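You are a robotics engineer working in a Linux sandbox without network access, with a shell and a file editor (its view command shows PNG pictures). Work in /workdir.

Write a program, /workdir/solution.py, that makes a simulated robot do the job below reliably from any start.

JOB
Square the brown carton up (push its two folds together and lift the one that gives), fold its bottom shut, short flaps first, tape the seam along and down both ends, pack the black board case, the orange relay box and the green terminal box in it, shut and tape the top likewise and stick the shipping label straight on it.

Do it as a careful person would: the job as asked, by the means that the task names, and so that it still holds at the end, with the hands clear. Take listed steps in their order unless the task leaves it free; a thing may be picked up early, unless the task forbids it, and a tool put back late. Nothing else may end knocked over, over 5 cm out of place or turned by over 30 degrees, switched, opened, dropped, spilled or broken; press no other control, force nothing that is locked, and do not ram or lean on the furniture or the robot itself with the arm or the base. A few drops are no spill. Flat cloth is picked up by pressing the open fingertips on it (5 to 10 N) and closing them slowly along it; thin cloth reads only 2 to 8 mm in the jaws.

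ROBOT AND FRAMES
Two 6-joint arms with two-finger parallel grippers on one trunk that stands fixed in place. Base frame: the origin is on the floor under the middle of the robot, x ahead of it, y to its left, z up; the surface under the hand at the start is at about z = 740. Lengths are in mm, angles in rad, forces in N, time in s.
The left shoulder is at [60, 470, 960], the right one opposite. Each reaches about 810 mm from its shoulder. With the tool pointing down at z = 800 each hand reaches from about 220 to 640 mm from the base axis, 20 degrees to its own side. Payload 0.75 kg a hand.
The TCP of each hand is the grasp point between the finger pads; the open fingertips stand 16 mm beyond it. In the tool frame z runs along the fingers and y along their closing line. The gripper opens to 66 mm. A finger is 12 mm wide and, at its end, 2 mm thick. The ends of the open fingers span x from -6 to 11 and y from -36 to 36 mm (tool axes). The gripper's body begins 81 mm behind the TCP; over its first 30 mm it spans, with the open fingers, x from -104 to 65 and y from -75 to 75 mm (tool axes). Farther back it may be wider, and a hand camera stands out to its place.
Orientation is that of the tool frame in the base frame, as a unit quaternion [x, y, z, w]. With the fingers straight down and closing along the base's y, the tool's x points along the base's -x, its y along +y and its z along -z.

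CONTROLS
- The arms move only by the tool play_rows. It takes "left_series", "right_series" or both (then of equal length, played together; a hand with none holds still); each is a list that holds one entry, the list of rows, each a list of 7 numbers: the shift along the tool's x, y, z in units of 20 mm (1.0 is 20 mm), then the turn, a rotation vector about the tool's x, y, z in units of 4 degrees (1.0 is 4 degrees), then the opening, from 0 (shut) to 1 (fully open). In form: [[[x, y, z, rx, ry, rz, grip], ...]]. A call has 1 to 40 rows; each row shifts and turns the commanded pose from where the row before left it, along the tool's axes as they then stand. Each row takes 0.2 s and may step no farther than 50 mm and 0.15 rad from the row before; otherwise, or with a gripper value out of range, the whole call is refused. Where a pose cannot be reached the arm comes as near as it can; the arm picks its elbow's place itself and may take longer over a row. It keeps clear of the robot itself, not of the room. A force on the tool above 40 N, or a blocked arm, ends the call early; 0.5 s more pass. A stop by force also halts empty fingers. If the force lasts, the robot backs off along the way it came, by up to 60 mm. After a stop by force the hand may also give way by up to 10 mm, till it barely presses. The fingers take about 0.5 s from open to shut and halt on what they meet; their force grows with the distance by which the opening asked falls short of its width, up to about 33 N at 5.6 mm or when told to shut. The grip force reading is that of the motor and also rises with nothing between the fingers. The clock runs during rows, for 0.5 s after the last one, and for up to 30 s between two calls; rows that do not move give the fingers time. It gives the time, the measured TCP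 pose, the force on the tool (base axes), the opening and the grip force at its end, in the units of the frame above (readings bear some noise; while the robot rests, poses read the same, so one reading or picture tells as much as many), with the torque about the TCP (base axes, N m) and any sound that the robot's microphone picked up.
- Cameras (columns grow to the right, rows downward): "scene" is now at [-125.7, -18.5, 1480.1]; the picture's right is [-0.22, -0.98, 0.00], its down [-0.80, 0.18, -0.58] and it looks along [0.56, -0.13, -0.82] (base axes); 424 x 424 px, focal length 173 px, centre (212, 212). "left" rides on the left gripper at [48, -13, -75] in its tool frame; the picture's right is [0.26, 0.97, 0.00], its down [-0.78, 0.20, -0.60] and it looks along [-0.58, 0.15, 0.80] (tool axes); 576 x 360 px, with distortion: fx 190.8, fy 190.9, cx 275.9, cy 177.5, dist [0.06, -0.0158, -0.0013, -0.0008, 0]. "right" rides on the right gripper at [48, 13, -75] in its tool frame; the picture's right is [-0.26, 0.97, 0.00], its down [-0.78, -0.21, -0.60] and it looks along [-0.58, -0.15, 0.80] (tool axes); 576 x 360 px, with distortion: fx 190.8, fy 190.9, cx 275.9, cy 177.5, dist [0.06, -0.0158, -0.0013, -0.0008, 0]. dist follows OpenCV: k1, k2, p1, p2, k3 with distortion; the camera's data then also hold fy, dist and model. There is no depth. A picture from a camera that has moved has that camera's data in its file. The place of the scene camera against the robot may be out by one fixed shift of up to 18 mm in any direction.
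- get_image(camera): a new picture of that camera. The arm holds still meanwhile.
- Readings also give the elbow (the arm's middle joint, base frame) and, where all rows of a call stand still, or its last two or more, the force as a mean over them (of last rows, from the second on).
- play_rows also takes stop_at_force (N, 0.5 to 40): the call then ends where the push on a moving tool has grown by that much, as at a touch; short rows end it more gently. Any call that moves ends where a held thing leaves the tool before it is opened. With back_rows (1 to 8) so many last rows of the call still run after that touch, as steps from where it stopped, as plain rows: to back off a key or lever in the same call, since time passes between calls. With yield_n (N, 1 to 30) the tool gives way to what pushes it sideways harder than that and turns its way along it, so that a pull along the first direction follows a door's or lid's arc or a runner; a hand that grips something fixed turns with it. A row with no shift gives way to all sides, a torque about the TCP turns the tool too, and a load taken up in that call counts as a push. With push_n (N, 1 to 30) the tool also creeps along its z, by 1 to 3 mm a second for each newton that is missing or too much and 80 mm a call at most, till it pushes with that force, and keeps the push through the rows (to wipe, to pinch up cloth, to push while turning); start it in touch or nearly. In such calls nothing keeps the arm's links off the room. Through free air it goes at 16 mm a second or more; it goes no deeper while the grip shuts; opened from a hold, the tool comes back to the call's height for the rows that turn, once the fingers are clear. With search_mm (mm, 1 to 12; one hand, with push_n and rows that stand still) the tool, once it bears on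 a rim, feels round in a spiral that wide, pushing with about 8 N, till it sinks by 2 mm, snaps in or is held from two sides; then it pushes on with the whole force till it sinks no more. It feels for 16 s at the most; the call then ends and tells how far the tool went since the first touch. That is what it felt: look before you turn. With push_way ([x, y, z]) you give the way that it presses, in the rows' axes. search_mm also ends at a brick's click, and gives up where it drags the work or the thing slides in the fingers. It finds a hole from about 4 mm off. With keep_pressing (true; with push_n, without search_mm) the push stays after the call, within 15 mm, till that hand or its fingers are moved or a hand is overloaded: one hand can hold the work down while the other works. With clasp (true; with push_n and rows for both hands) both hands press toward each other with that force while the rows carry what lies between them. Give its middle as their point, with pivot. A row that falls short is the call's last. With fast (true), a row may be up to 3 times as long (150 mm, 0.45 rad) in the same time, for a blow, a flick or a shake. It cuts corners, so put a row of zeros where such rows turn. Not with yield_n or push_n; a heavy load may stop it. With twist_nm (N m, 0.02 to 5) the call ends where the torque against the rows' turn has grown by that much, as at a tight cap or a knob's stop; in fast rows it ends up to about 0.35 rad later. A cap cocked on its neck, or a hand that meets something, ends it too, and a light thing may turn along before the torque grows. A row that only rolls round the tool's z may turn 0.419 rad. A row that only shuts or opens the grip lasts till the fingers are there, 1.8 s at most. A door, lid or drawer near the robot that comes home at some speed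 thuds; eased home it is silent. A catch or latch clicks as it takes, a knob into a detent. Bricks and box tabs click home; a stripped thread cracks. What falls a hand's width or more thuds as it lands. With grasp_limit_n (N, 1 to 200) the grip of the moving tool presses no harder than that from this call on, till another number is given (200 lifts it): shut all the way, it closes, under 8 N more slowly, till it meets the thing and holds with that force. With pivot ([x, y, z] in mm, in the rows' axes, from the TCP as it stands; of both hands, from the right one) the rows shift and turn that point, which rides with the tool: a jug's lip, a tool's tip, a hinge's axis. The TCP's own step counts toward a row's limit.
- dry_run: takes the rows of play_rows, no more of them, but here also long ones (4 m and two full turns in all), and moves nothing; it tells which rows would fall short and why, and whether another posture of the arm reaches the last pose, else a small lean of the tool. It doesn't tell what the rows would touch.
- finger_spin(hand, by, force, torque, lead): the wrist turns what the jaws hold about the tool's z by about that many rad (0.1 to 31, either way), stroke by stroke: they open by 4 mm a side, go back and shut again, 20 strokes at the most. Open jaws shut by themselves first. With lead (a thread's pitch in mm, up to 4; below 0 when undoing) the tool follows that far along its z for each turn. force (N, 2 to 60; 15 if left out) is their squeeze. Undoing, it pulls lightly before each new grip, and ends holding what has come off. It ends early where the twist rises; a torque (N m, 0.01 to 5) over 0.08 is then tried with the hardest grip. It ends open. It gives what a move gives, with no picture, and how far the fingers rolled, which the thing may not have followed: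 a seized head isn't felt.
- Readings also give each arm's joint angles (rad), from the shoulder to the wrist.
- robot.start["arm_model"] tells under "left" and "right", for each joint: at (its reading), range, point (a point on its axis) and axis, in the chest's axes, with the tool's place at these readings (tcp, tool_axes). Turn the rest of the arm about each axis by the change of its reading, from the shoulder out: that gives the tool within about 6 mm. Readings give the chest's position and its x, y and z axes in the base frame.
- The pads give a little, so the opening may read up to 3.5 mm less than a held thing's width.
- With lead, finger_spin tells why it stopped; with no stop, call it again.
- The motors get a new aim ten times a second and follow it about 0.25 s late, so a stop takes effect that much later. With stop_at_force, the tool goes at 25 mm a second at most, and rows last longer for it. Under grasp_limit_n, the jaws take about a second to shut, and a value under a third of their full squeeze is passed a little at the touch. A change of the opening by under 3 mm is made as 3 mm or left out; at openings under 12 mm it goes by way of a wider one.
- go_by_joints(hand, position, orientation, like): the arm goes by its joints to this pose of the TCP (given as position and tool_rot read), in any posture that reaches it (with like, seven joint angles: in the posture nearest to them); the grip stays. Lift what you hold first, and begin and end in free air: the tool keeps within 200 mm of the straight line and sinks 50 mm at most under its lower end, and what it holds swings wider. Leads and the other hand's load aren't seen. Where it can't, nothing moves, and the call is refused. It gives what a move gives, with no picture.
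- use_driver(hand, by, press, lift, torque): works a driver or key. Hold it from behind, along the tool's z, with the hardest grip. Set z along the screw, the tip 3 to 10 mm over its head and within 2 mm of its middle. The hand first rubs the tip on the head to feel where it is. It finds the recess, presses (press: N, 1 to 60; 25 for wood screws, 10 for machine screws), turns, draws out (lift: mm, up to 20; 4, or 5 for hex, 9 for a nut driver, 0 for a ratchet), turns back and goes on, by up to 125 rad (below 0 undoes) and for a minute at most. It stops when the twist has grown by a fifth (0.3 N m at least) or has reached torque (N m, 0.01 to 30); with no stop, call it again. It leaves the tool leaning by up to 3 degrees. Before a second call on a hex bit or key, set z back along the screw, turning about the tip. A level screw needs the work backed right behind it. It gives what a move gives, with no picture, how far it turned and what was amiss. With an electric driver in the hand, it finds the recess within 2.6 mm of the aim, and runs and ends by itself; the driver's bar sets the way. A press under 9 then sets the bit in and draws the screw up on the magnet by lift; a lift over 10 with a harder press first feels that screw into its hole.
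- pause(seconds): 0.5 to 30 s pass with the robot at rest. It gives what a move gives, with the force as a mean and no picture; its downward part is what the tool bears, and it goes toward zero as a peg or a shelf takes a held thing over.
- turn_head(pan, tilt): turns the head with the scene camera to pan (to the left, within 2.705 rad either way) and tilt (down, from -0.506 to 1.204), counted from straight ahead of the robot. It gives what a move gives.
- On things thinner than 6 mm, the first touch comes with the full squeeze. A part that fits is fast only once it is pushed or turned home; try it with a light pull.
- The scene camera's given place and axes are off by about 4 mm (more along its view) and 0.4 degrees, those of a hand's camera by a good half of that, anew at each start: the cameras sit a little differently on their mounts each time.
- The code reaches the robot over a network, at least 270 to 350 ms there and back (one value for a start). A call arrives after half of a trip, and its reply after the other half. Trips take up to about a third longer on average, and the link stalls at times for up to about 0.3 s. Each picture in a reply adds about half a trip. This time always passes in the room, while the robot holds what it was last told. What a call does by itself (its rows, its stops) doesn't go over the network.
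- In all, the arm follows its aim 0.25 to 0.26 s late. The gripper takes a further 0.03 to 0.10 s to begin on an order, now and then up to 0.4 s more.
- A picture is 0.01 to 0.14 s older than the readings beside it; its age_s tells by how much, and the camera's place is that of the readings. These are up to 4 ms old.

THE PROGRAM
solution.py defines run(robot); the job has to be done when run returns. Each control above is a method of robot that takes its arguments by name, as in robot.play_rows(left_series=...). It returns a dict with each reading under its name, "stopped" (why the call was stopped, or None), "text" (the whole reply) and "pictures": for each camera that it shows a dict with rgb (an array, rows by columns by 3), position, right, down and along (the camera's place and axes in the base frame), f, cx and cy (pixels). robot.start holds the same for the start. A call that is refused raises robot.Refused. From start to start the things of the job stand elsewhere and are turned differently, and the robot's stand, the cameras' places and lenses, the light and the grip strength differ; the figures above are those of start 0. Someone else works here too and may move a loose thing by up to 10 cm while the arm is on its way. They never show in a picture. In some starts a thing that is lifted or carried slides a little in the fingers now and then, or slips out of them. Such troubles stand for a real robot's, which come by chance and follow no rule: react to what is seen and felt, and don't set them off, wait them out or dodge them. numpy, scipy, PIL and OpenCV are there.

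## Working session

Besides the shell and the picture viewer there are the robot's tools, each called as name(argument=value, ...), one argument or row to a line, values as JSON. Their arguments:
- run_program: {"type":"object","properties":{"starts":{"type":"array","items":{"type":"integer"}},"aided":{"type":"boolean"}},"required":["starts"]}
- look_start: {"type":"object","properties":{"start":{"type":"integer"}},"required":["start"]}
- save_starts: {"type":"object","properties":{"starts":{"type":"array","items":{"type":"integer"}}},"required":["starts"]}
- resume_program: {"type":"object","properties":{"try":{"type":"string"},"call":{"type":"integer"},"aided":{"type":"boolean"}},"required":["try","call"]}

Start 0 reads:
time_s: 0.0
left_position: [341.8, 83.5, 1037.2]
left_tool_rot: [0.002, 1.0, 0.006, -0.005]
left_wrist_force: [0.9, -1.5, -0.3]
left_ft_torque: [-0.02, -0.04, 0.02]
left_finger_gap: 66.0
left_finger_force: 0.0
left_joint angles: [0.939, 0.447, 0.0, 1.016, 0.002, 1.695, 0.935]
left_elbow: [168.1, 321.9, 1205.0]
right_position: [369.5, -275.5, 1051.3]
right_tool_rot: [-0.002, 1.0, -0.004, -0.006]
right_wrist_force: [-0.4, 0.1, 0.1]
right_ft_torque: [-0.02, 0.04, 0.02]
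right_finger_gap: 66.0
right_finger_force: 0.0
right_joint angles: [0.562, 0.031, 0.0, 1.564, 0.0, 1.562, 0.559]
right_elbow: [117.9, -432.9, 1258.1]
chest position: [0.1, 0.1, 960.1]
chest axes: [[1.0, 0.0, 0.0], [0.0, 1.0, 0.0], [0.0, 0.0, 1.0]]
head pan, tilt: [-0.223, 0.958]
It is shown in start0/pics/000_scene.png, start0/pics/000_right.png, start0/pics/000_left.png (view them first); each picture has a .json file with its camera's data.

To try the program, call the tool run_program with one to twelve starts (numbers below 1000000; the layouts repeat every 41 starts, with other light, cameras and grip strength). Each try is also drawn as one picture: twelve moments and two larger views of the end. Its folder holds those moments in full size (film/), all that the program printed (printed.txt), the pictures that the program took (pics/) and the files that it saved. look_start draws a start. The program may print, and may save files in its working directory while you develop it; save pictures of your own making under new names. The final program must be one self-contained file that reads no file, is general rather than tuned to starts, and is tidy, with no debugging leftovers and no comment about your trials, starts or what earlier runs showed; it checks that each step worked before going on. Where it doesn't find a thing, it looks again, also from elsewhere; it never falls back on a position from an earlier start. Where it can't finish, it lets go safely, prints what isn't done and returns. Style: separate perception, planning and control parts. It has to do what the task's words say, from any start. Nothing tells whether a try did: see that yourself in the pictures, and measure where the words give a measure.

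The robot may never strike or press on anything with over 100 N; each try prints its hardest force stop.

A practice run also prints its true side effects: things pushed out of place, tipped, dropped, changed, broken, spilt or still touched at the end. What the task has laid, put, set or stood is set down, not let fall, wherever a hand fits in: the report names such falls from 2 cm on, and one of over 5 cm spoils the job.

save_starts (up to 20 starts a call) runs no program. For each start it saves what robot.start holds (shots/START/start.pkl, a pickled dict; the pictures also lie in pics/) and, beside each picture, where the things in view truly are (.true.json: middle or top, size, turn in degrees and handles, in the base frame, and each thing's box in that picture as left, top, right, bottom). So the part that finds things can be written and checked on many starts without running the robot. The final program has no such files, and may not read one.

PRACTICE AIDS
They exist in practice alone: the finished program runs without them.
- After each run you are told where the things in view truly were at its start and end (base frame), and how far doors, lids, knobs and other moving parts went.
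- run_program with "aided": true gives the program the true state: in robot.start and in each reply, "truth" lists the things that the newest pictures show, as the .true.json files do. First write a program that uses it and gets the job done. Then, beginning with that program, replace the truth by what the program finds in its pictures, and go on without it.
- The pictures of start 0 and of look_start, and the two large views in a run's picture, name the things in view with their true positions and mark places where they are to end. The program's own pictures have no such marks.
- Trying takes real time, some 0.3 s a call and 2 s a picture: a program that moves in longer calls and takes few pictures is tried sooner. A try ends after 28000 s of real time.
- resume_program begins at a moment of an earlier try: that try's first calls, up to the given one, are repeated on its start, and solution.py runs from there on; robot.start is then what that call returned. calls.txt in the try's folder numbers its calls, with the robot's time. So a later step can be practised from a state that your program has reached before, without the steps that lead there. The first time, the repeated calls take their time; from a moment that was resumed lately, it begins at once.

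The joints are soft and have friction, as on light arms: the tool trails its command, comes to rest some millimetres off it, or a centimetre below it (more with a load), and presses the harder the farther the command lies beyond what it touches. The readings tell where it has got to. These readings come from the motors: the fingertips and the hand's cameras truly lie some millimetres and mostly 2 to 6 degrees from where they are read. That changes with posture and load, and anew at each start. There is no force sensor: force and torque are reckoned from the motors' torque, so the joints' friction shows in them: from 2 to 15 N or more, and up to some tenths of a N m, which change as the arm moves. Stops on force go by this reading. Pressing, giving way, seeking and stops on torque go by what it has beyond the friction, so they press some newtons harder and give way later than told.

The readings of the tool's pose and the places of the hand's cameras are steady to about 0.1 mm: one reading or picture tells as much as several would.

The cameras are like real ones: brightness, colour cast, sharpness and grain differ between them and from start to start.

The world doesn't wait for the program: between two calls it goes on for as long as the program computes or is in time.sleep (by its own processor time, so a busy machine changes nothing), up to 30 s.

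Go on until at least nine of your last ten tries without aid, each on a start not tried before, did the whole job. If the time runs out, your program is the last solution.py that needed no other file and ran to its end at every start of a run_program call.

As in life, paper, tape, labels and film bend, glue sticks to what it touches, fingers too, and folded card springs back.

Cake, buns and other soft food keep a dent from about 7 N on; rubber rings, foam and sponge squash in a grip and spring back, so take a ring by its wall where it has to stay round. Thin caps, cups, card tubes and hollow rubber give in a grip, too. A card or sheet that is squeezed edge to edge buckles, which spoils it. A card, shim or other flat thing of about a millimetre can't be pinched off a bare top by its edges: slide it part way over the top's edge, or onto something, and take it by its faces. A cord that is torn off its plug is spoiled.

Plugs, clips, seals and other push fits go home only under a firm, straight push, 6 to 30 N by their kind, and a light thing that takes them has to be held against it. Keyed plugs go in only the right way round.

```bash
cd /workdir; ls -laR . | head -50; cat start0/pics/*.json; nproc; free -g; python3 -c "import sys, numpy, scipy, cv2; print(sys.version, numpy.__version__, scipy.__version__, cv2.__version__)"
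```

```text
.:
total 16
drwxr-xr-x  4 agent agent 4096 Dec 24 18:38 .
drwxr-xr-x 22 root  root  4096 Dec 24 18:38 ..
drwxr-xr-x  2 agent agent 4096 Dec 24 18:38 pics
drwxr-xr-x  3 agent agent 4096 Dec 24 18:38 start0

./pics:
total 8
drwxr-xr-x 2 agent agent 4096 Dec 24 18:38 .
drwxr-xr-x 4 agent agent 4096 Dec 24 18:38 ..

./start0:
total 12
drwxr-xr-x 3 agent agent 4096 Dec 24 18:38 .
drwxr-xr-x 4 agent agent 4096 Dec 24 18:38 ..
drwxr-xr-x 2 agent agent 4096 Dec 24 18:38 pics

./start0/pics:
total 948
drwxr-xr-x 2 agent agent   4096 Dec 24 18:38 .
drwxr-xr-x 3 agent agent   4096 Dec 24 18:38 ..
-rw-r--r-- 1 agent agent    273 Jan  1  1970 000_left.json
-rw-r--r-- 1 agent agent 322268 Jan  1  1970 000_left.png
-rw-r--r-- 1 agent agent    277 Jan  1  1970 000_right.json
-rw-r--r-- 1 agent agent 347486 Jan  1  1970 000_right.png
-rw-r--r-- 1 agent agent    198 Jan  1  1970 000_scene.json
-rw-r--r-- 1 agent agent 276181 Jan  1  1970 000_scene.png
{"position": [295.6, 70.0, 1113.0], "right": [-0.2514, 0.9678, 0.0132], "down": [0.7829, 0.1953, 0.5907], "along": [0.5691, 0.1589, -0.8068], "f": 190.8, "cx": 275.9, "cy": 177.5, "fy": 190.9, "dist": [0.06, -0.0158, -0.0013, -0.0008, 0], "model": "radial", "age_s": 0.029}{"position": [322.8, -262.6, 1127.0], "right": [0.2538, 0.9672, -0.0118], "down": [0.7831, -0.1983, 0.5896], "along": [0.5678, -0.1588, -0.8076], "f": 190.8, "cx": 275.9, "cy": 177.5, "fy": 190.9, "dist": [0.06, -0.0158, -0.0013, -0.0008, 0], "model": "radial", "age_s": 0.046}{"position": [-125.7, -18.5, 1480.1], "right": [-0.2219, -0.9751, 0.0], "down": [-0.7974, 0.1815, -0.5755], "along": [0.5611, -0.1277, -0.8178], "f": 173.4, "cx": 212.0, "cy": 212.0, "age_s": 0.017}2
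               total        used        free      shared  buff/cache   available
Mem:               3           0           3           0           0           3
Swap:              0           0           0
3.13.15 (main, Aug  5 2026, 12:25:43) [GCC 15.3.0] 2.3.5 1.16.1 4.12.0
```

View /workdir/start0/pics/000_scene.png

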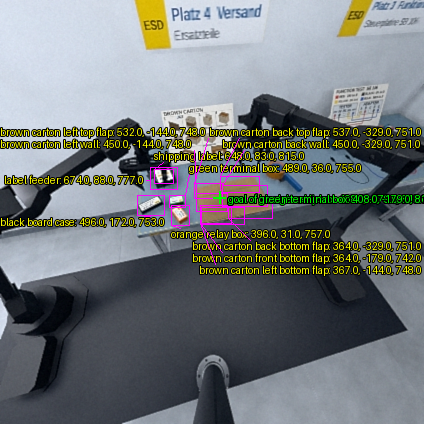

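View /workdir/start0/pics/000_left.png

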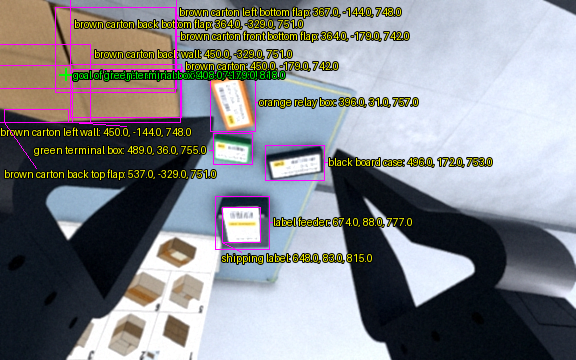

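View /workdir/start0/pics/000_right.png

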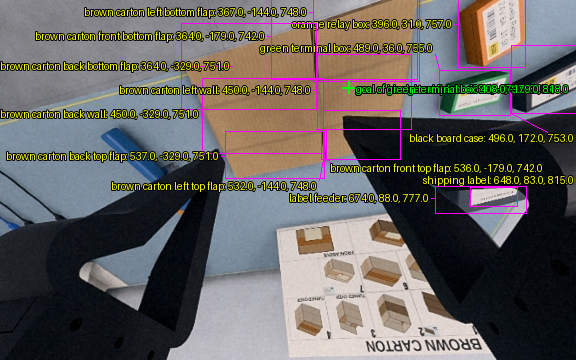

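save_starts(
  starts=[0,1,2,3,4,5,6,7,8,9,10,11,12,13,14,15,16,17,18,19],
)

```text
shots/0: start.pkl, pics/000_scene.true.json, pics/000_right.true.json, pics/000_left.true.json
shots/1: start.pkl, pics/000_scene.true.json, pics/000_right.true.json, pics/000_left.true.json
shots/2: start.pkl, pics/000_scene.true.json, pics/000_right.true.json, pics/000_left.true.json
shots/3: start.pkl, pics/000_scene.true.json, pics/000_right.true.json, pics/000_left.true.json
shots/4: start.pkl, pics/000_scene.true.json, pics/000_right.true.json, pics/000_left.true.json
shots/5: start.pkl, pics/000_scene.true.json, pics/000_right.true.json, pics/000_left.true.json
shots/6: start.pkl, pics/000_scene.true.json, pics/000_right.true.json, pics/000_left.true.json
shots/7: start.pkl, pics/000_scene.true.json, pics/000_right.true.json, pics/000_left.true.json
shots/8: start.pkl, pics/000_scene.true.json, pics/000_right.true.json, pics/000_left.true.json
shots/9: start.pkl, pics/000_scene.true.json, pics/000_right.true.json, pics/000_left.true.json
shots/10: start.pkl, pics/000_scene.true.json, pics/000_right.true.json, pics/000_left.true.json
shots/11: start.pkl, pics/000_scene.true.json, pics/000_right.true.json, pics/000_left.true.json
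shots/12: start.pkl, pics/000_scene.true.json, pics/000_right.true.json, pics/000_left.true.json
shots/13: start.pkl, pics/000_scene.true.json, pics/000_right.true.json, pics/000_left.true.json
shots/14: start.pkl, pics/000_scene.true.json, pics/000_right.true.json, pics/000_left.true.json
shots/15: start.pkl, pics/000_scene.true.json, pics/000_right.true.json, pics/000_left.true.json
shots/16: start.pkl, pics/000_scene.true.json, pics/000_right.true.json, pics/000_left.true.json
shots/17: start.pkl, pics/000_scene.true.json, pics/000_right.true.json, pics/000_left.true.json
shots/18: start.pkl, pics/000_scene.true.json, pics/000_right.true.json, pics/000_left.true.json
shots/19: start.pkl, pics/000_scene.true.json, pics/000_right.true.json, pics/000_left.true.json
```

look_start(
  start=1,
)

```text
time_s: 0.0
left_position: [283.8, 52.9, 1050.0]
left_tool_rot: [0.001, 1.0, 0.008, -0.003]
left_wrist_force: [-0.4, 0.5, 0.5]
left_ft_torque: [-0.03, 0.03, -0.02]
left_finger_gap: 66.1
left_finger_force: 0.0
left_joint angles: [1.079, 0.433, 0.0, 0.998, 0.0, 1.73, 1.075]
left_elbow: [144.9, 311.9, 1207.2]
right_position: [336.1, -248.2, 1054.1]
right_tool_rot: [-0.001, 1.0, -0.005, -0.005]
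right_wrist_force: [0.3, 0.6, 0.0]
right_ft_torque: [0.05, 0.0, 0.02]
right_finger_gap: 66.1
right_finger_force: 0.1
right_joint angles: [0.677, -0.009, 0.0, 1.602, 0.0, 1.564, 0.674]
right_elbow: [104.9, -434.1, 1260.1]
chest position: [0.1, 0.0, 960.2]
chest axes: [[1.0, 0.0004, 0.0], [-0.0004, 1.0, 0.0], [0.0, 0.0, 1.0]]
head pan, tilt: [-0.152, 0.817]
pictures: runs/002_start1/pics/000_scene.png, runs/002_start1/pics/000_right.png, runs/002_start1/pics/000_left.png
```

```bash
cd /workdir; ls -R shots/0; cat shots/0/pics/000_scene.true.json; echo; python3 -c "
import pickle
d=pickle.load(open('shots/0/start.pkl','rb'))
for k,v in d.items():
    if k=='pictures':
        for c,p in v.items(): print(c,{kk:(vv if kk!='rgb' else vv.shape) for kk,vv in p.items()})
    else: print(k,repr(v))
"
```

```text
shots/0:
pics
start.pkl

shots/0/pics:
000_left.json
000_left.png
000_left.true.json
000_right.json
000_right.png
000_right.true.json
000_scene.json
000_scene.png
000_scene.true.json
{"time_s": 0.0, "things": [{"name": "brown carton", "centre": [450.0, -179.0, 742.0], "size": [220.0, 96.0, 4.0], "yaw": -90.0, "tilt": 0, "foot_top_z": [740.0, 743.0]}, {"name": "black board case", "centre": [496.0, 172.0, 753.0], "size": [120.0, 54.0, 26.0], "yaw": -68.0, "tilt": 0, "foot_top_z": [740.0, 766.0], "box": [137, 195, 164, 215]}, {"name": "brown carton inside", "top": [408.0, -179.0, 818.0], "size": [208.0, 138.0], "yaw": -90.0}, {"name": "orange relay box", "centre": [396.0, 31.0, 757.0], "size": [82.0, 50.0, 34.0], "yaw": 24.0, "tilt": 0, "foot_top_z": [740.0, 774.0], "box": [171, 205, 189, 225]}, {"name": "green terminal box", "centre": [489.0, 36.0, 755.0], "size": [72.0, 46.0, 30.0], "yaw": -88.0, "tilt": 0, "foot_top_z": [740.0, 770.0], "box": [169, 195, 185, 207]}, {"name":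 "shipping label", "centre": [648.0, 83.0, 815.0], "size": [76.0, 114.0, 0.0], "yaw": -78.0, "tilt": 0, "foot_top_z": [814.0, 816.0], "box": [154, 169, 173, 183]}, {"name": "brown carton back bottom flap", "centre": [364.0, -329.0, 751.0], "handles": [[334.0, -365.0, 751.0]], "moves": "turns", "axis": [0.0, -1.0, 0.0], "pivot": [402.0, -329.0, 751.0], "now": 0.0, "shut_open": [90.0, 0.0], "box": [228, 198, 272, 218]}, {"name": "brown carton back wall", "centre": [450.0, -329.0, 751.0], "moves": "turns", "axis": [-1.0, 0.0, 0.0], "pivot": [451.0, -439.0, 749.0], "now": 178.0, "shut_open": [90.0, 0.0], "box": [222, 185, 267, 206]}, {"name": "brown carton front bottom flap", "centre": [364.0, -179.0, 742.0], "handles": [[334.0, -144.0, 742.0]], "moves": "turns", "axis": [0.0, 1.0, 0.0], "pivot": [402.0, -179.0, 742.0], "now": 0.0, "shut_open": [90.0, 0.0], "box": [201, 207, 244, 224]}, {"name": "brown carton left bottom flap", "centre": [367.0, -144.0, 748.0], "handles": [[338.0, -168.0, 749.0]], "moves": "turns", "axis": [0.0, -1.0, 0.03], "pivot": [406.0, -144.0, 748.0], "now": 0.0, "shut_open": [90.0, 0.0], "box": [200, 205, 231, 223]}, {"name": "brown carton left wall", "centre": [450.0, -144.0, 748.0], "moves": "turns", "axis": [-1.0, 0.0, 0.0], "pivot": [450.0, -219.0, 749.0], "now": 2.0, "shut_open": [90.0, 0.0], "box": [196, 193, 227, 211]}, {"name": "brown carton back top flap", "centre": [537.0, -329.0, 751.0], "handles": [[566.0, -329.0, 751.0]], "moves": "turns", "axis": [0.0, 1.0, 0.0], "pivot": [499.0, -329.0, 751.0], "now": 0.0, "shut_open": [90.0, 0.0], "box": [220, 176, 259, 192]}, {"name": "brown carton front top flap", "centre": [536.0, -179.0, 742.0], "handles": [[566.0, -179.0, 742.0]], "moves": "turns", "axis": [0.0, -1.0, 0.0], "pivot": [498.0, -179.0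, 742.0], "now": 0.0, "shut_open": [90.0, 0.0]}, {"name": "brown carton left top flap", "centre": [532.0, -144.0, 748.0], "handles": [[562.0, -144.0, 748.0]], "moves": "turns", "axis": [0.0, 1.0, -0.03], "pivot": [494.0, -144.0, 748.0], "now": 0.0, "shut_open": [90.0, 0.0], "box": [194, 183, 222, 198]}, {"name": "label feeder", "centre": [674.0, 88.0, 777.0], "size": [120.0, 118.0, 75.0], "yaw": -78.0, "tilt": 0, "foot_top_z": [740.0, 815.0], "box": [150, 167, 177, 189]}]}
stopped None
text 'time_s: 0.0\nleft_position: [341.8, 83.5, 1037.2]\nleft_tool_rot: [0.002, 1.0, 0.006, -0.005]\nleft_wrist_force: [0.9, -1.5, -0.3]\nleft_ft_torque: [-0.02, -0.04, 0.02]\nleft_finger_gap: 66.0\nleft_finger_force: 0.0\nleft_joint angles: [0.939, 0.447, 0.0, 1.016, 0.002, 1.695, 0.935]\nleft_elbow: [168.1, 321.9, 1205.0]\nright_position: [369.5, -275.5, 1051.3]\nright_tool_rot: [-0.002, 1.0, -0.004, -0.006]\nright_wrist_force: [-0.4, 0.1, 0.1]\nright_ft_torque: [-0.02, 0.04, 0.02]\nright_finger_gap: 66.0\nright_finger_force: 0.0\nright_joint angles: [0.562, 0.031, 0.0, 1.564, 0.0, 1.562, 0.559]\nright_elbow: [117.9, -432.9, 1258.1]\nchest position: [0.1, 0.1, 960.1]\nchest axes: [[1.0, 0.0, 0.0], [0.0, 1.0, 0.0], [0.0, 0.0, 1.0]]\nhead pan, tilt: [-0.223, 0.958]'
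time_s 0.0
left_position [341.8, 83.5, 1037.2]
left_tool_rot [0.002, 1.0, 0.006, -0.005]
left_wrist_force [0.9, -1.5, -0.3]
left_ft_torque [-0.02, -0.04, 0.02]
left_finger_gap 66.0
left_finger_force 0.0
left_joint angles [0.939, 0.447, 0.0, 1.016, 0.002, 1.695, 0.935]
left_elbow [168.1, 321.9, 1205.0]
right_position [369.5, -275.5, 1051.3]
right_tool_rot [-0.002, 1.0, -0.004, -0.006]
right_wrist_force [-0.4, 0.1, 0.1]
right_ft_torque [-0.02, 0.04, 0.02]
right_finger_gap 66.0
right_finger_force 0.0
right_joint angles [0.562, 0.031, 0.0, 1.564, 0.0, 1.562, 0.559]
right_elbow [117.9, -432.9, 1258.1]
chest position [0.1, 0.1, 960.1]
chest axes [[1.0, 0.0, 0.0], [0.0, 1.0, 0.0], [0.0, 0.0, 1.0]]
head pan, tilt [-0.223, 0.958]
scene {'position': array([-125.7,  -18.5, 1480.1]), 'right': array([-0.2219, -0.9751,  0.    ]), 'down': array([-0.7974,  0.1815, -0.5755]), 'along': array([ 0.5611, -0.1277, -0.8178]), 'f': 173.4, 'cx': 212.0, 'cy': 212.0, 'age_s': 0.017, 'rgb': (424, 424, 3)}
right {'position': array([ 322.8, -262.6, 1127. ]), 'right': array([ 0.2538,  0.9672, -0.0118]), 'down': array([ 0.7831, -0.1983,  0.5896]), 'along': array([ 0.5678, -0.1588, -0.8076]), 'f': 190.8, 'cx': 275.9, 'cy': 177.5, 'fy': 190.9, 'dist': array([ 0.06  , -0.0158, -0.0013, -0.0008,  0.    ]), 'model': 'radial', 'age_s': 0.046, 'rgb': (360, 576, 3)}
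left {'position': array([ 295.6,   70. , 1113. ]), 'right': array([-0.2514,  0.9678,  0.0132]), 'down': array([0.7829, 0.1953, 0.5907]), 'along': array([ 0.5691,  0.1589, -0.8068]), 'f': 190.8, 'cx': 275.9, 'cy': 177.5, 'fy': 190.9, 'dist': array([ 0.06  , -0.0158, -0.0013, -0.0008,  0.    ]), 'model': 'radial', 'age_s': 0.029, 'rgb': (360, 576, 3)}
arm_model {'left': {'at': [0.93969, 0.44715, 0.0, 1.01613, 0.00244, 1.69506, 0.93497], 'range': [[-3.05433, 3.05433], [-1.81514, 1.22173], [0.0, 0.0], [0.03491, 3.10669], [-3.05433, 3.05433], [-1.8326, 2.19911], [-3.05433, 3.05433]], 'point': [[60.0, 470.0, -48.1], [60.0, 470.0, 0.0], [60.0, 470.0, 0.0], [168.2, 321.9, 244.8], [285.6, 161.4, 266.2], [344.2, 81.1, 276.9], [343.0, 82.4, 172.2]], 'axis': [[0.0, 0.0, -1.0], [0.8073, 0.5901, 0.0], [0.0, 0.0, 0.0], [0.8073, 0.5901, 0.0], [-0.5867, 0.8027, -0.1072], [0.8075, 0.5899, -0.0025], [0.012, -0.0122, 0.9999]], 'slides': [False, False, False, False, False, False, False], 'tcp': [341.9, 83.6, 77.2], 'tool_axes': [[-0.9999, 0.0042, 0.0112], [0.0043, 0.9999, 0.0122], [-0.0112, 0.0122, -0.9999]]}, 'right': {'at': [0.56147, 0.03054, 0.0, 1.56399, 0.0, 1.56259, 0.55798], 'range': [[-3.05433, 3.05433], [-1.81514, 1.22173], [0.0, 0.0], [0.03491, 3.10669], [-3.05433, 3.05433], [-1.8326, 2.19911], [-3.05433, 3.05433]], 'point': [[60.0, -470.0, -48.0], [60.0, -470.0, 0.0], [60.0, -470.0, 0.0], [118.2, -433.4, 298.0], [287.4, -327.0, 293.3], [372.0, -273.8, 290.9], [370.7, -274.6, 186.2]], 'axis': [[0.0, 0.0, 1.0], [-0.5324, 0.8465, 0.0], [0.0, 0.0, 0.0], [-0.5324, 0.8465, 0.0], [0.8463, 0.5322, -0.0237], [-0.5324, 0.8465, 0.0], [-0.0131, -0.0083, -0.9999]], 'slides': [False, False, False, False, False, False, False], 'tcp': [369.5, -275.4, 91.2], 'tool_axes': [[-0.9999, -0.0027, 0.0123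], [-0.0028, 1.0, -0.0082], [-0.0123, -0.0083, -0.9999]]}}
```

```bash
cd /workdir; mkdir -p v; cat > v/mont.py <<'E'
import sys
from PIL import Image
def mont(files,out,cols,scale=1,crop=None):
    ims=[Image.open(f).convert('RGB') for f in files]
    if crop: ims=[i.crop(crop) for i in ims]
    ims=[i.resize((int(i.width*scale),int(i.height*scale)),Image.LANCZOS) for i in ims]
    w=max(i.width for i in ims);h=max(i.height for i in ims)
    rows=(len(ims)+cols-1)//cols
    M=Image.new('RGB',(w*cols,h*rows))
    for k,i in enumerate(ims): M.paste(i,((k%cols)*w,(k//cols)*h))
    M.save(out)
if __name__=='__main__':
    mont(sys.argv[4:],sys.argv[1],int(sys.argv[2]),float(sys.argv[3]))
E
python3 -c "
import sys; sys.path.insert(0,'v')
from mont import mont
mont([f'shots/{i}/pics/000_scene.png' for i in range(12)],'v/a.png',4,2,(90,90,330,260))
mont([f'shots/{i}/pics/000_{c}.png' for i in range(4) for c in ('right','left')],'v/b.png',2,1.4)
"
```

```text
(no output)
```

View /workdir/v/a.png

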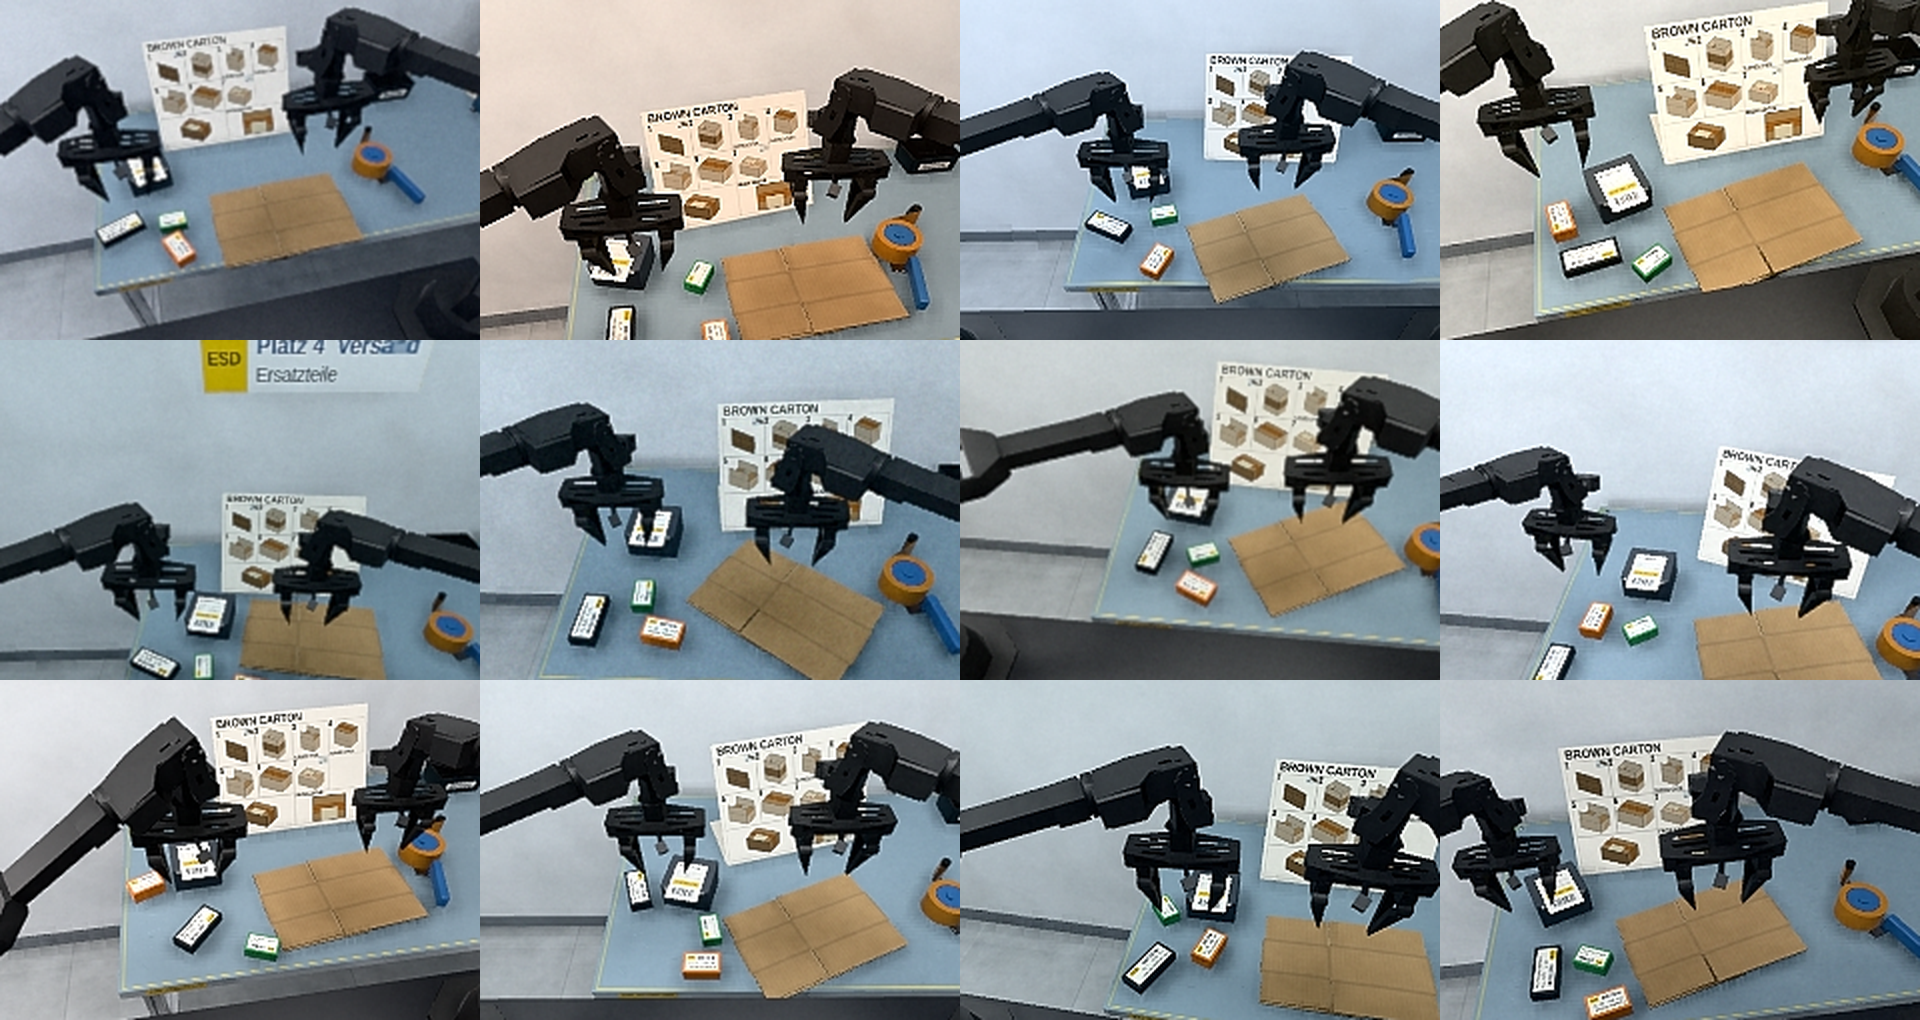

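View /workdir/v/b.png

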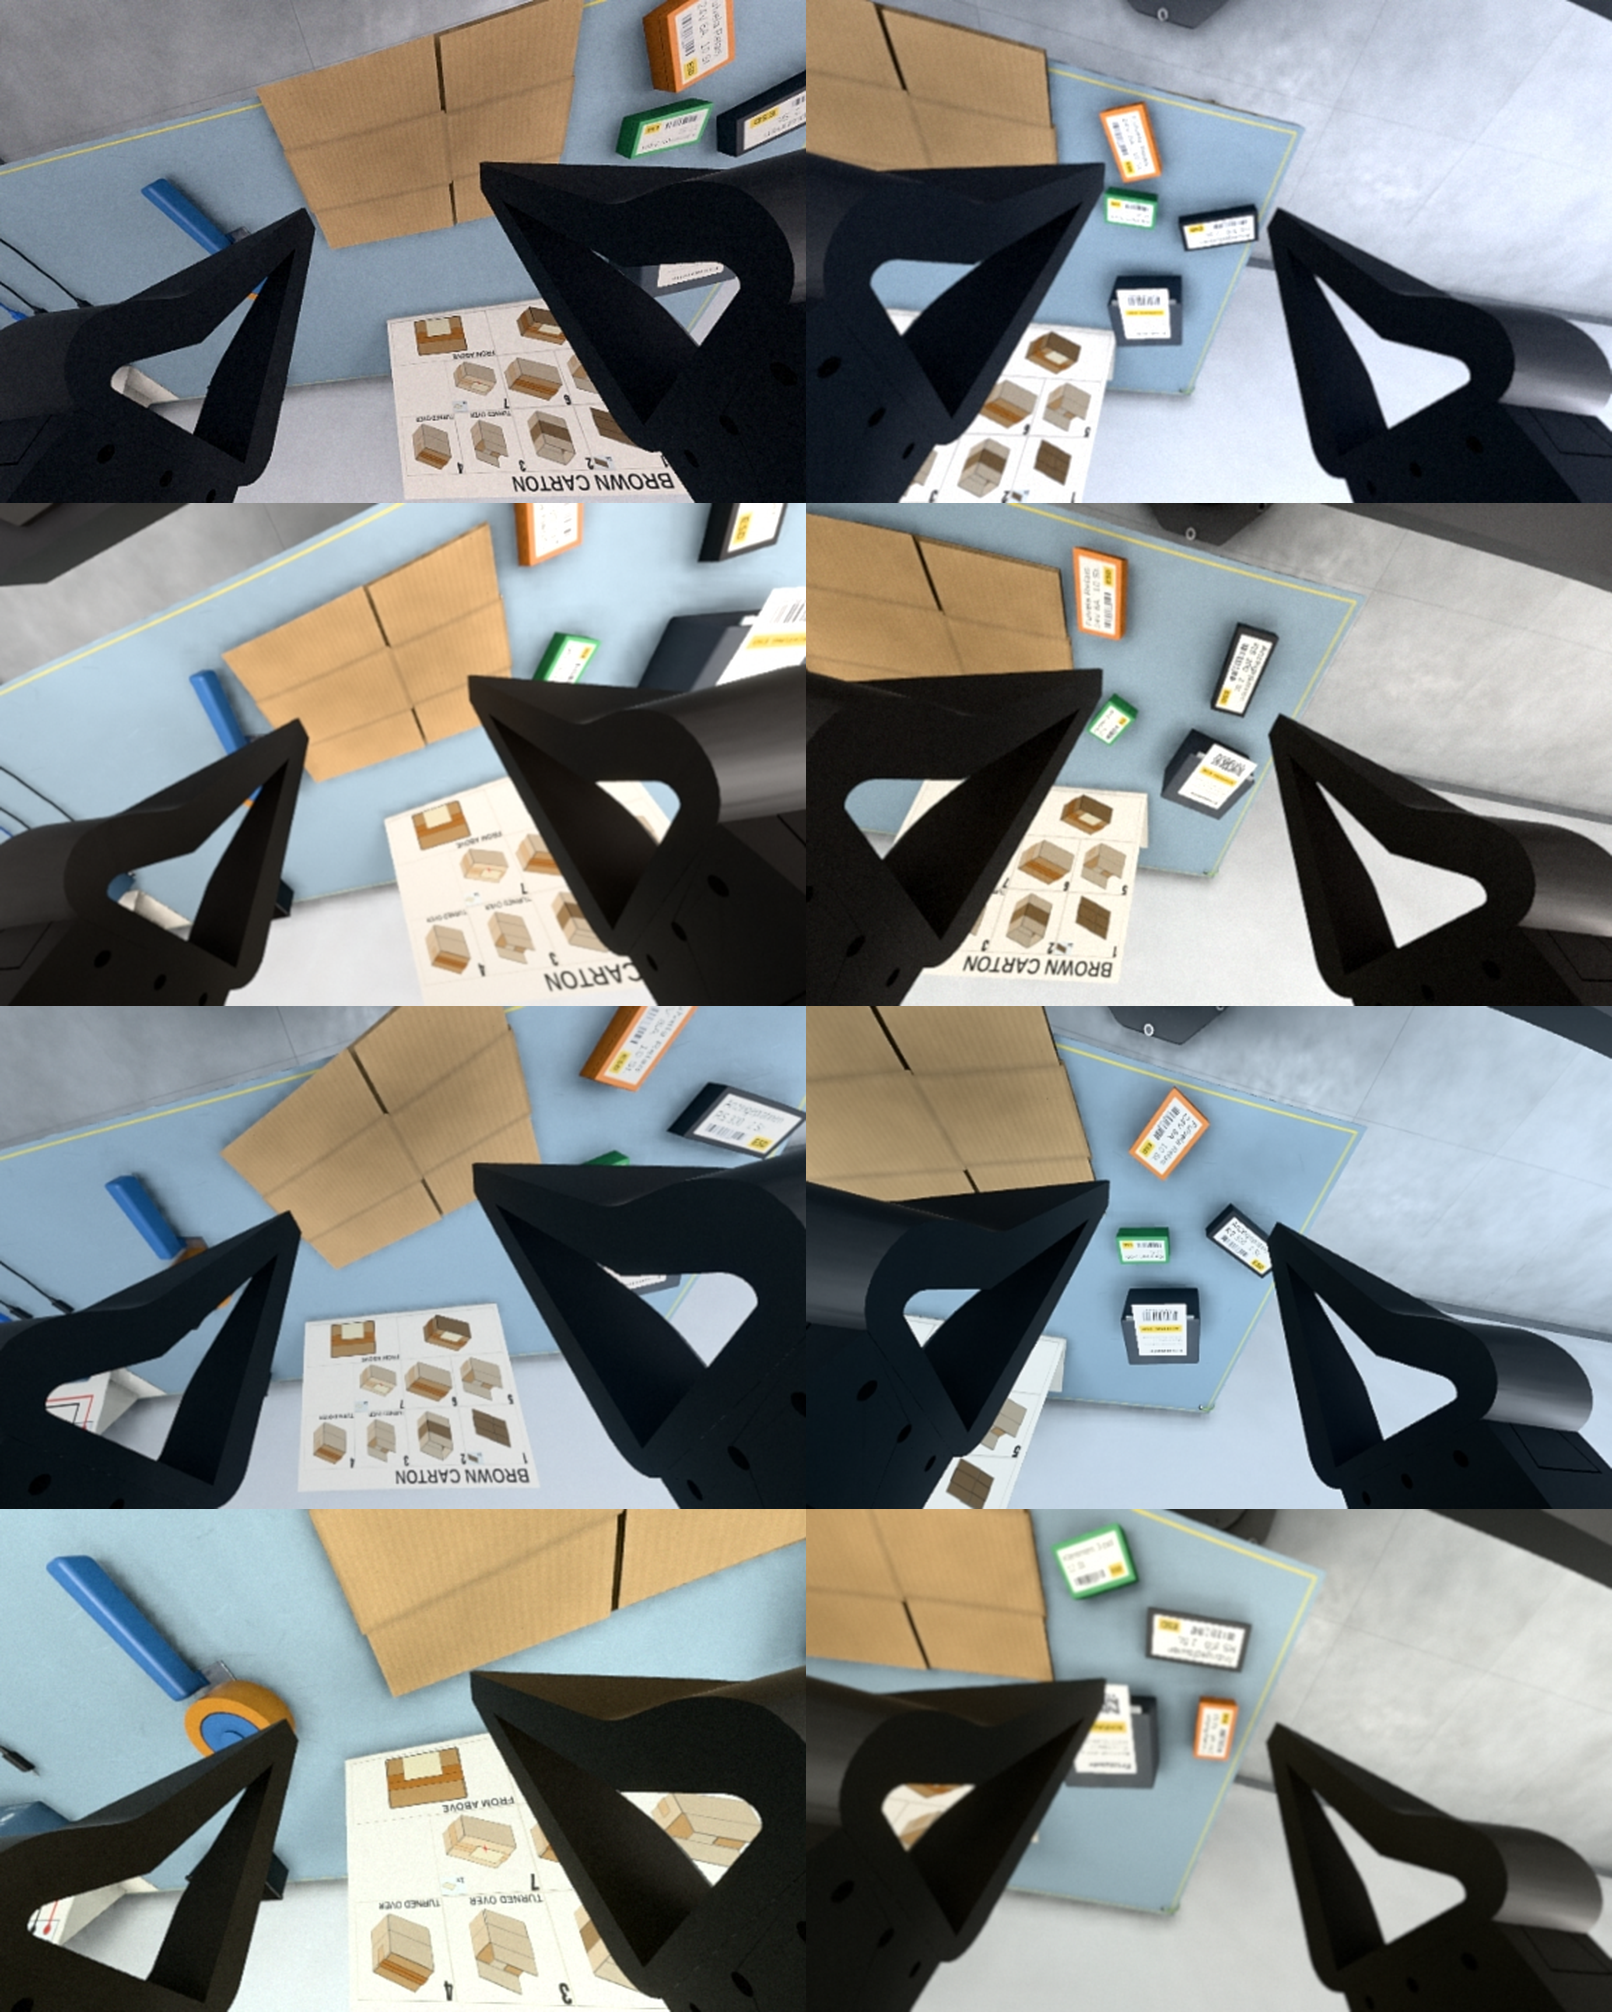

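save_starts(
  starts=[20,21,22,23,24,25,26,27,28,29,30,31,32,33,34,35,36,37,38,39],
)

```text
shots/20: start.pkl, pics/000_scene.true.json, pics/000_right.true.json, pics/000_left.true.json
shots/21: start.pkl, pics/000_scene.true.json, pics/000_right.true.json, pics/000_left.true.json
shots/22: start.pkl, pics/000_scene.true.json, pics/000_right.true.json, pics/000_left.true.json
shots/23: start.pkl, pics/000_scene.true.json, pics/000_right.true.json, pics/000_left.true.json
shots/24: start.pkl, pics/000_scene.true.json, pics/000_right.true.json, pics/000_left.true.json
shots/25: start.pkl, pics/000_scene.true.json, pics/000_right.true.json, pics/000_left.true.json
shots/26: start.pkl, pics/000_scene.true.json, pics/000_right.true.json, pics/000_left.true.json
shots/27: start.pkl, pics/000_scene.true.json, pics/000_right.true.json, pics/000_left.true.json
shots/28: start.pkl, pics/000_scene.true.json, pics/000_right.true.json, pics/000_left.true.json
shots/29: start.pkl, pics/000_scene.true.json, pics/000_right.true.json, pics/000_left.true.json
shots/30: start.pkl, pics/000_scene.true.json, pics/000_right.true.json, pics/000_left.true.json
shots/31: start.pkl, pics/000_scene.true.json, pics/000_right.true.json, pics/000_left.true.json
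shots/32: start.pkl, pics/000_scene.true.json, pics/000_right.true.json, pics/000_left.true.json
shots/33: start.pkl, pics/000_scene.true.json, pics/000_right.true.json, pics/000_left.true.json
shots/34: start.pkl, pics/000_scene.true.json, pics/000_right.true.json, pics/000_left.true.json
shots/35: start.pkl, pics/000_scene.true.json, pics/000_right.true.json, pics/000_left.true.json
shots/36: start.pkl, pics/000_scene.true.json, pics/000_right.true.json, pics/000_left.true.json
shots/37: start.pkl, pics/000_scene.true.json, pics/000_right.true.json, pics/000_left.true.json
shots/38: start.pkl, pics/000_scene.true.json, pics/000_right.true.json, pics/000_left.true.json
shots/39: start.pkl, pics/000_scene.true.json, pics/000_right.true.json, pics/000_left.true.json
```

```bash
cd /workdir; python3 -c "
import json,glob
names=set()
for i in range(20):
    T={}
    for c in ('scene','left','right'):
        for t in json.load(open(f'shots/{i}/pics/000_{c}.true.json'))['things']:
            T[t['name']]=t; names.add(t['name'])
    s=f'{i:2d} '
    for n in ['brown carton','black board case','orange relay box','green terminal box','shipping label','label feeder']+[k for k in T if 'tape' in k]:
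        if n in T: s+=f\"{n[:7]} {[int(x) for x in T[n]['centre']]} {int(T[n]['yaw'])} | \"
    print(s)
    if i<6: print('   ',[(n[:7],T[n]['size']) for n in T if 'size' in T[n]])
print(names)
"
```

```text
 0 brown c [450, -179, 742] -90 | black b [496, 172, 753] -68 | orange  [396, 31, 757] 24 | green t [489, 36, 755] -88 | shippin [648, 83, 815] -78 | label f [674, 88, 777] -78 | 
    [('brown c', [220.0, 96.0, 4.0]), ('black b', [120.0, 54.0, 26.0]), ('brown c', [208.0, 138.0]), ('orange ', [82.0, 50.0, 34.0]), ('green t', [72.0, 46.0, 30.0]), ('shippin', [76.0, 114.0, 0.0]), ('label f', [120.0, 118.0, 75.0])]
 1 brown c [418, -223, 742] -88 | black b [355, 125, 753] -2 | orange  [303, -67, 757] -179 | green t [476, -50, 755] 150 | shippin [506, 129, 815] -106 | label f [531, 122, 777] -106 | blue ta [466, -541, 769] -16 | 
    [('brown c', [220.0, 96.0, 4.0]), ('black b', [120.0, 54.0, 26.0]), ('brown c', [208.0, 138.0]), ('orange ', [82.0, 50.0, 34.0]), ('green t', [72.0, 46.0, 30.0]), ('shippin', [76.0, 114.0, 0.0]), ('label f', [120.0, 118.0, 75.0]), ('blue ta', [307.0, 125.0, 58.0])]
 2 brown c [386, -93, 742] -72 | black b [463, 256, 753] 63 | orange  [345, 115, 757] -28 | green t [501, 108, 755] -76 | shippin [612, 158, 815] -76 | label f [637, 164, 777] -76 | 
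    [('brown c', [220.0, 96.0, 4.0]), ('black b', [120.0, 54.0, 26.0]), ('brown c', [208.0, 138.0]), ('orange ', [82.0, 50.0, 34.0]), ('green t', [72.0, 46.0, 30.0]), ('shippin', [76.0, 114.0, 0.0]), ('label f', [120.0, 118.0, 75.0])]
 3 brown c [343, -222, 742] -80 | black b [340, 75, 753] -82 | orange  [442, 131, 757] -170 | green t [300, -47, 755] 121 | shippin [463, -10, 815] -75 | label f [488, -3, 777] -75 | blue ta [476, -656, 769] 9 | 
    [('brown c', [220.0, 96.0, 4.0]), ('black b', [120.0, 54.0, 26.0]), ('brown c', [208.0, 138.0]), ('orange ', [82.0, 50.0, 34.0]), ('green t', [72.0, 46.0, 30.0]), ('shippin', [76.0, 114.0, 0.0]), ('label f', [120.0, 118.0, 75.0]), ('blue ta', [307.0, 125.0, 58.0]), ('carton ', [420.0, 193.0, 265.0])]
 4 black b [395, 218, 753] -117 | orange  [318, -19, 757] 74 | green t [378, 93, 755] -177 | shippin [510, 86, 815] -101 | label f [536, 81, 777] -101 | 
    [('black b', [120.0, 54.0, 26.0]), ('brown c', [208.0, 138.0]), ('orange ', [82.0, 50.0, 34.0]), ('green t', [72.0, 46.0, 30.0]), ('shippin', [76.0, 114.0, 0.0]), ('label f', [120.0, 118.0, 75.0])]
 5 black b [373, 312, 753] -4 | orange  [340, 151, 757] 79 | green t [436, 206, 755] 1 | shippin [594, 204, 815] -94 | label f [620, 202, 777] -94 | blue ta [453, -396, 769] 11 | 
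    [('black b', [120.0, 54.0, 26.0]), ('brown c', [208.0, 138.0]), ('orange ', [82.0, 50.0, 34.0]), ('green t', [72.0, 46.0, 30.0]), ('shippin', [76.0, 114.0, 0.0]), ('label f', [120.0, 118.0, 75.0]), ('blue ta', [307.0, 125.0, 58.0])]
 6 brown c [428, -152, 742] -63 | black b [421, 177, 753] 167 | orange  [321, 62, 757] -115 | green t [423, 57, 755] -67 | shippin [560, 103, 815] -99 | label f [586, 99, 777] -99 | 
 7 brown c [399, -81, 742] -76 | black b [317, 337, 753] 176 | orange  [457, 278, 757] -7 | green t [439, 171, 755] 124 | shippin [572, 174, 815] -93 | label f [598, 173, 777] -93 | 
 8 brown c [466, -261, 742] -83 | black b [417, 14, 753] -42 | orange  [564, 131, 757] 112 | green t [342, -122, 755] -112 | shippin [577, 1, 815] -87 | label f [603, 3, 777] -87 | blue ta [541, -595, 769] -17 | 
 9 brown c [359, -137, 742] -66 | black b [517, 227, 753] 15 | orange  [289, 56, 757] 89 | green t [387, 39, 755] -170 | shippin [489, 95, 815] -103 | label f [515, 90, 777] -103 | 
10 black b [344, 220, 753] 153 | orange  [414, 97, 757] 161 | green t [513, 223, 755] 39 | shippin [535, 110, 815] -90 | label f [561, 110, 777] -90 | 
11 brown c [427, -75, 742] -76 | black b [389, 203, 753] -1 | orange  [290, 77, 757] 103 | green t [405, 107, 755] -114 | shippin [564, 173, 815] -69 | label f [588, 183, 777] -69 | 
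12 brown c [466, -225, 742] -75 | black b [519, 188, 753] -25 | orange  [328, 73, 757] -80 | green t [420, 10, 755] -35 | shippin [541, 44, 815] -76 | label f [566, 50, 777] -76 | blue ta [479, -563, 769] 20 | 
13 brown c [455, -192, 742] -88 | black b [354, 124, 753] 17 | orange  [362, -22, 757] -5 | green t [499, -11, 755] -92 | shippin [609, 25, 815] -79 | label f [634, 30, 777] -79 | 
14 black b [382, 118, 753] 82 | orange  [350, -17, 757] 111 | green t [442, -47, 755] -7 | shippin [562, 90, 815] -106 | label f [587, 83, 777] -106 | blue ta [454, -507, 769] 6 | 
15 brown c [430, -183, 742] -73 | black b [333, 225, 753] -151 | orange  [302, 67, 757] 87 | green t [392, 106, 755] -35 | shippin [517, 113, 815] -59 | label f [540, 126, 777] -59 | blue ta [469, -539, 769] 19 | 
16 brown c [318, -102, 742] -85 | black b [482, 224, 753] 162 | orange  [319, 70, 757] 17 | green t [455, 107, 755] -75 | shippin [559, 48, 815] -97 | label f [585, 45, 777] -97 | 
17 brown c [425, -135, 742] -90 | black b [479, 236, 753] 173 | orange  [367, 69, 757] 174 | green t [341, 196, 755] 75 | shippin [535, 110, 815] -90 | label f [561, 110, 777] -90 | blue ta [449, -533, 769] 5 | 
18 brown c [420, -157, 742] -87 | black b [372, 197, 753] -69 | orange  [312, 31, 757] 75 | green t [394, 44, 755] 81 | shippin [594, 116, 815] -124 | label f [615, 101, 777] -124 | blue ta [480, -508, 769] -5 | 
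19 black b [364, 158, 753] -99 | orange  [331, -16, 757] -43 | green t [493, -19, 755] 78 | shippin [533, 107, 815] -62 | label f [556, 120, 777] -62 | blue ta [476, -628, 769] 13 | 
{'orange relay box', 'carton leaflet', 'black board case', 'brown carton front bottom flap', 'brown carton back top flap', 'brown carton left top flap', 'brown carton', 'label feeder', 'blue tape gun', 'brown carton back bottom flap', 'brown carton back wall', 'shipping label', 'brown carton left wall', 'brown carton left bottom flap', 'green terminal box', 'brown carton inside', 'brown carton front top flap'}
```

```bash
cd /workdir; python3 -c "
import json,glob
seen=set()
for i in range(40):
    for c in ('scene','left','right'):
        for t in json.load(open(f'shots/{i}/pics/000_{c}.true.json'))['things']:
            if t['name'] not in seen and (i>0):
                if 'tape' in t['name'] or 'leaf' in t['name'] or t['name'] not in [x['name'] for x in json.load(open('shots/0/pics/000_scene.true.json'))['things']]: print(i,t)
                seen.add(t['name'])
import numpy as np
R={}
for i in range(40):
    T={}
    for c in ('scene','left','right'):
        for t in json.load(open(f'shots/{i}/pics/000_{c}.true.json'))['things']: T[t['name']]=t
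    for n,t in T.items():
        if 'yaw' in t: R.setdefault(n,[]).append(list(t.get('centre',t.get('top')))+[t['yaw']])
for n,v in R.items():
    v=np.array(v); print(n,len(v),v.min(0),v.max(0))
"
cat > solution.py <<'E'
import numpy as np
def run(robot):
    print([m for m in dir(robot) if not m.startswith('_')])
    s=robot.start
    print(s.keys())
    import json
    print(json.dumps(s.get('truth'),default=str))
    r=robot.get_image(camera='scene')
    print(r['text'])
    print(r.keys())
    r=robot.play_rows(left_series=[[[0,0,0,0,0,0,1]]])
    print(r['text'], r['pictures'].keys())
    r=robot.dry_run(left_series=[[[0,0,10,0,0,0,1],[0,0,0,15,0,0,1],[-30,0,0,0,0,0,1]]])
    print(r)
    import inspect
    for m in ('play_rows','get_image','go_by_joints'):
        try: print(m,inspect.signature(getattr(robot,m)), getattr(robot,m).__doc__)
        except Exception as e: print(e)
E
```

```text
1 {'name': 'blue tape gun', 'centre': [466.0, -541.0, 769.0], 'size': [307.0, 125.0, 58.0], 'yaw': -16.0, 'tilt': 0, 'foot_top_z': [740.0, 798.0], 'handles': [[371.0, -531.0, 769.0]], 'box': [286, 192, 315, 245]}
3 {'name': 'carton leaflet', 'centre': [683.0, -328.0, 873.0], 'size': [420.0, 193.0, 265.0], 'yaw': -87.0, 'tilt': 0, 'foot_top_z': [740.0, 1005.0], 'box': [192, 91, 284, 173]}
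38 {'name': 'brown carton right bottom flap', 'centre': [380.0, -343.0, 744.0], 'handles': [[364.0, -308.0, 744.0]], 'moves': 'turns', 'axis': [0.44, 0.9, -0.03], 'pivot': [415.0, -360.0, 744.0], 'now': -0.0, 'shut_open': [90.0, 0.0]}
brown carton 29 [ 318. -297.  742. -104.] [517. -35. 742. -62.]
black board case 40 [ 317.   14.  753. -167.] [583. 337. 753. 180.]
brown carton inside 40 [ 276. -314.  818. -126.] [536. -21. 818.  23.]
orange relay box 40 [ 288. -101.  757. -180.] [564. 278. 757. 179.]
green terminal box 40 [ 300. -122.  755. -177.] [654. 275. 755. 177.]
shipping label 40 [ 463.  -31.  815. -129.] [648. 227. 815. -59.]
label feeder 39 [ 488.  -34.  777. -129.] [674. 235. 777. -59.]
blue tape gun 17 [ 449. -656.  769.  -17.] [ 541. -396.  769.   20.]
carton leaflet 6 [ 683. -341.  873.  -99.] [ 822. -196.  873.  -87.]
```

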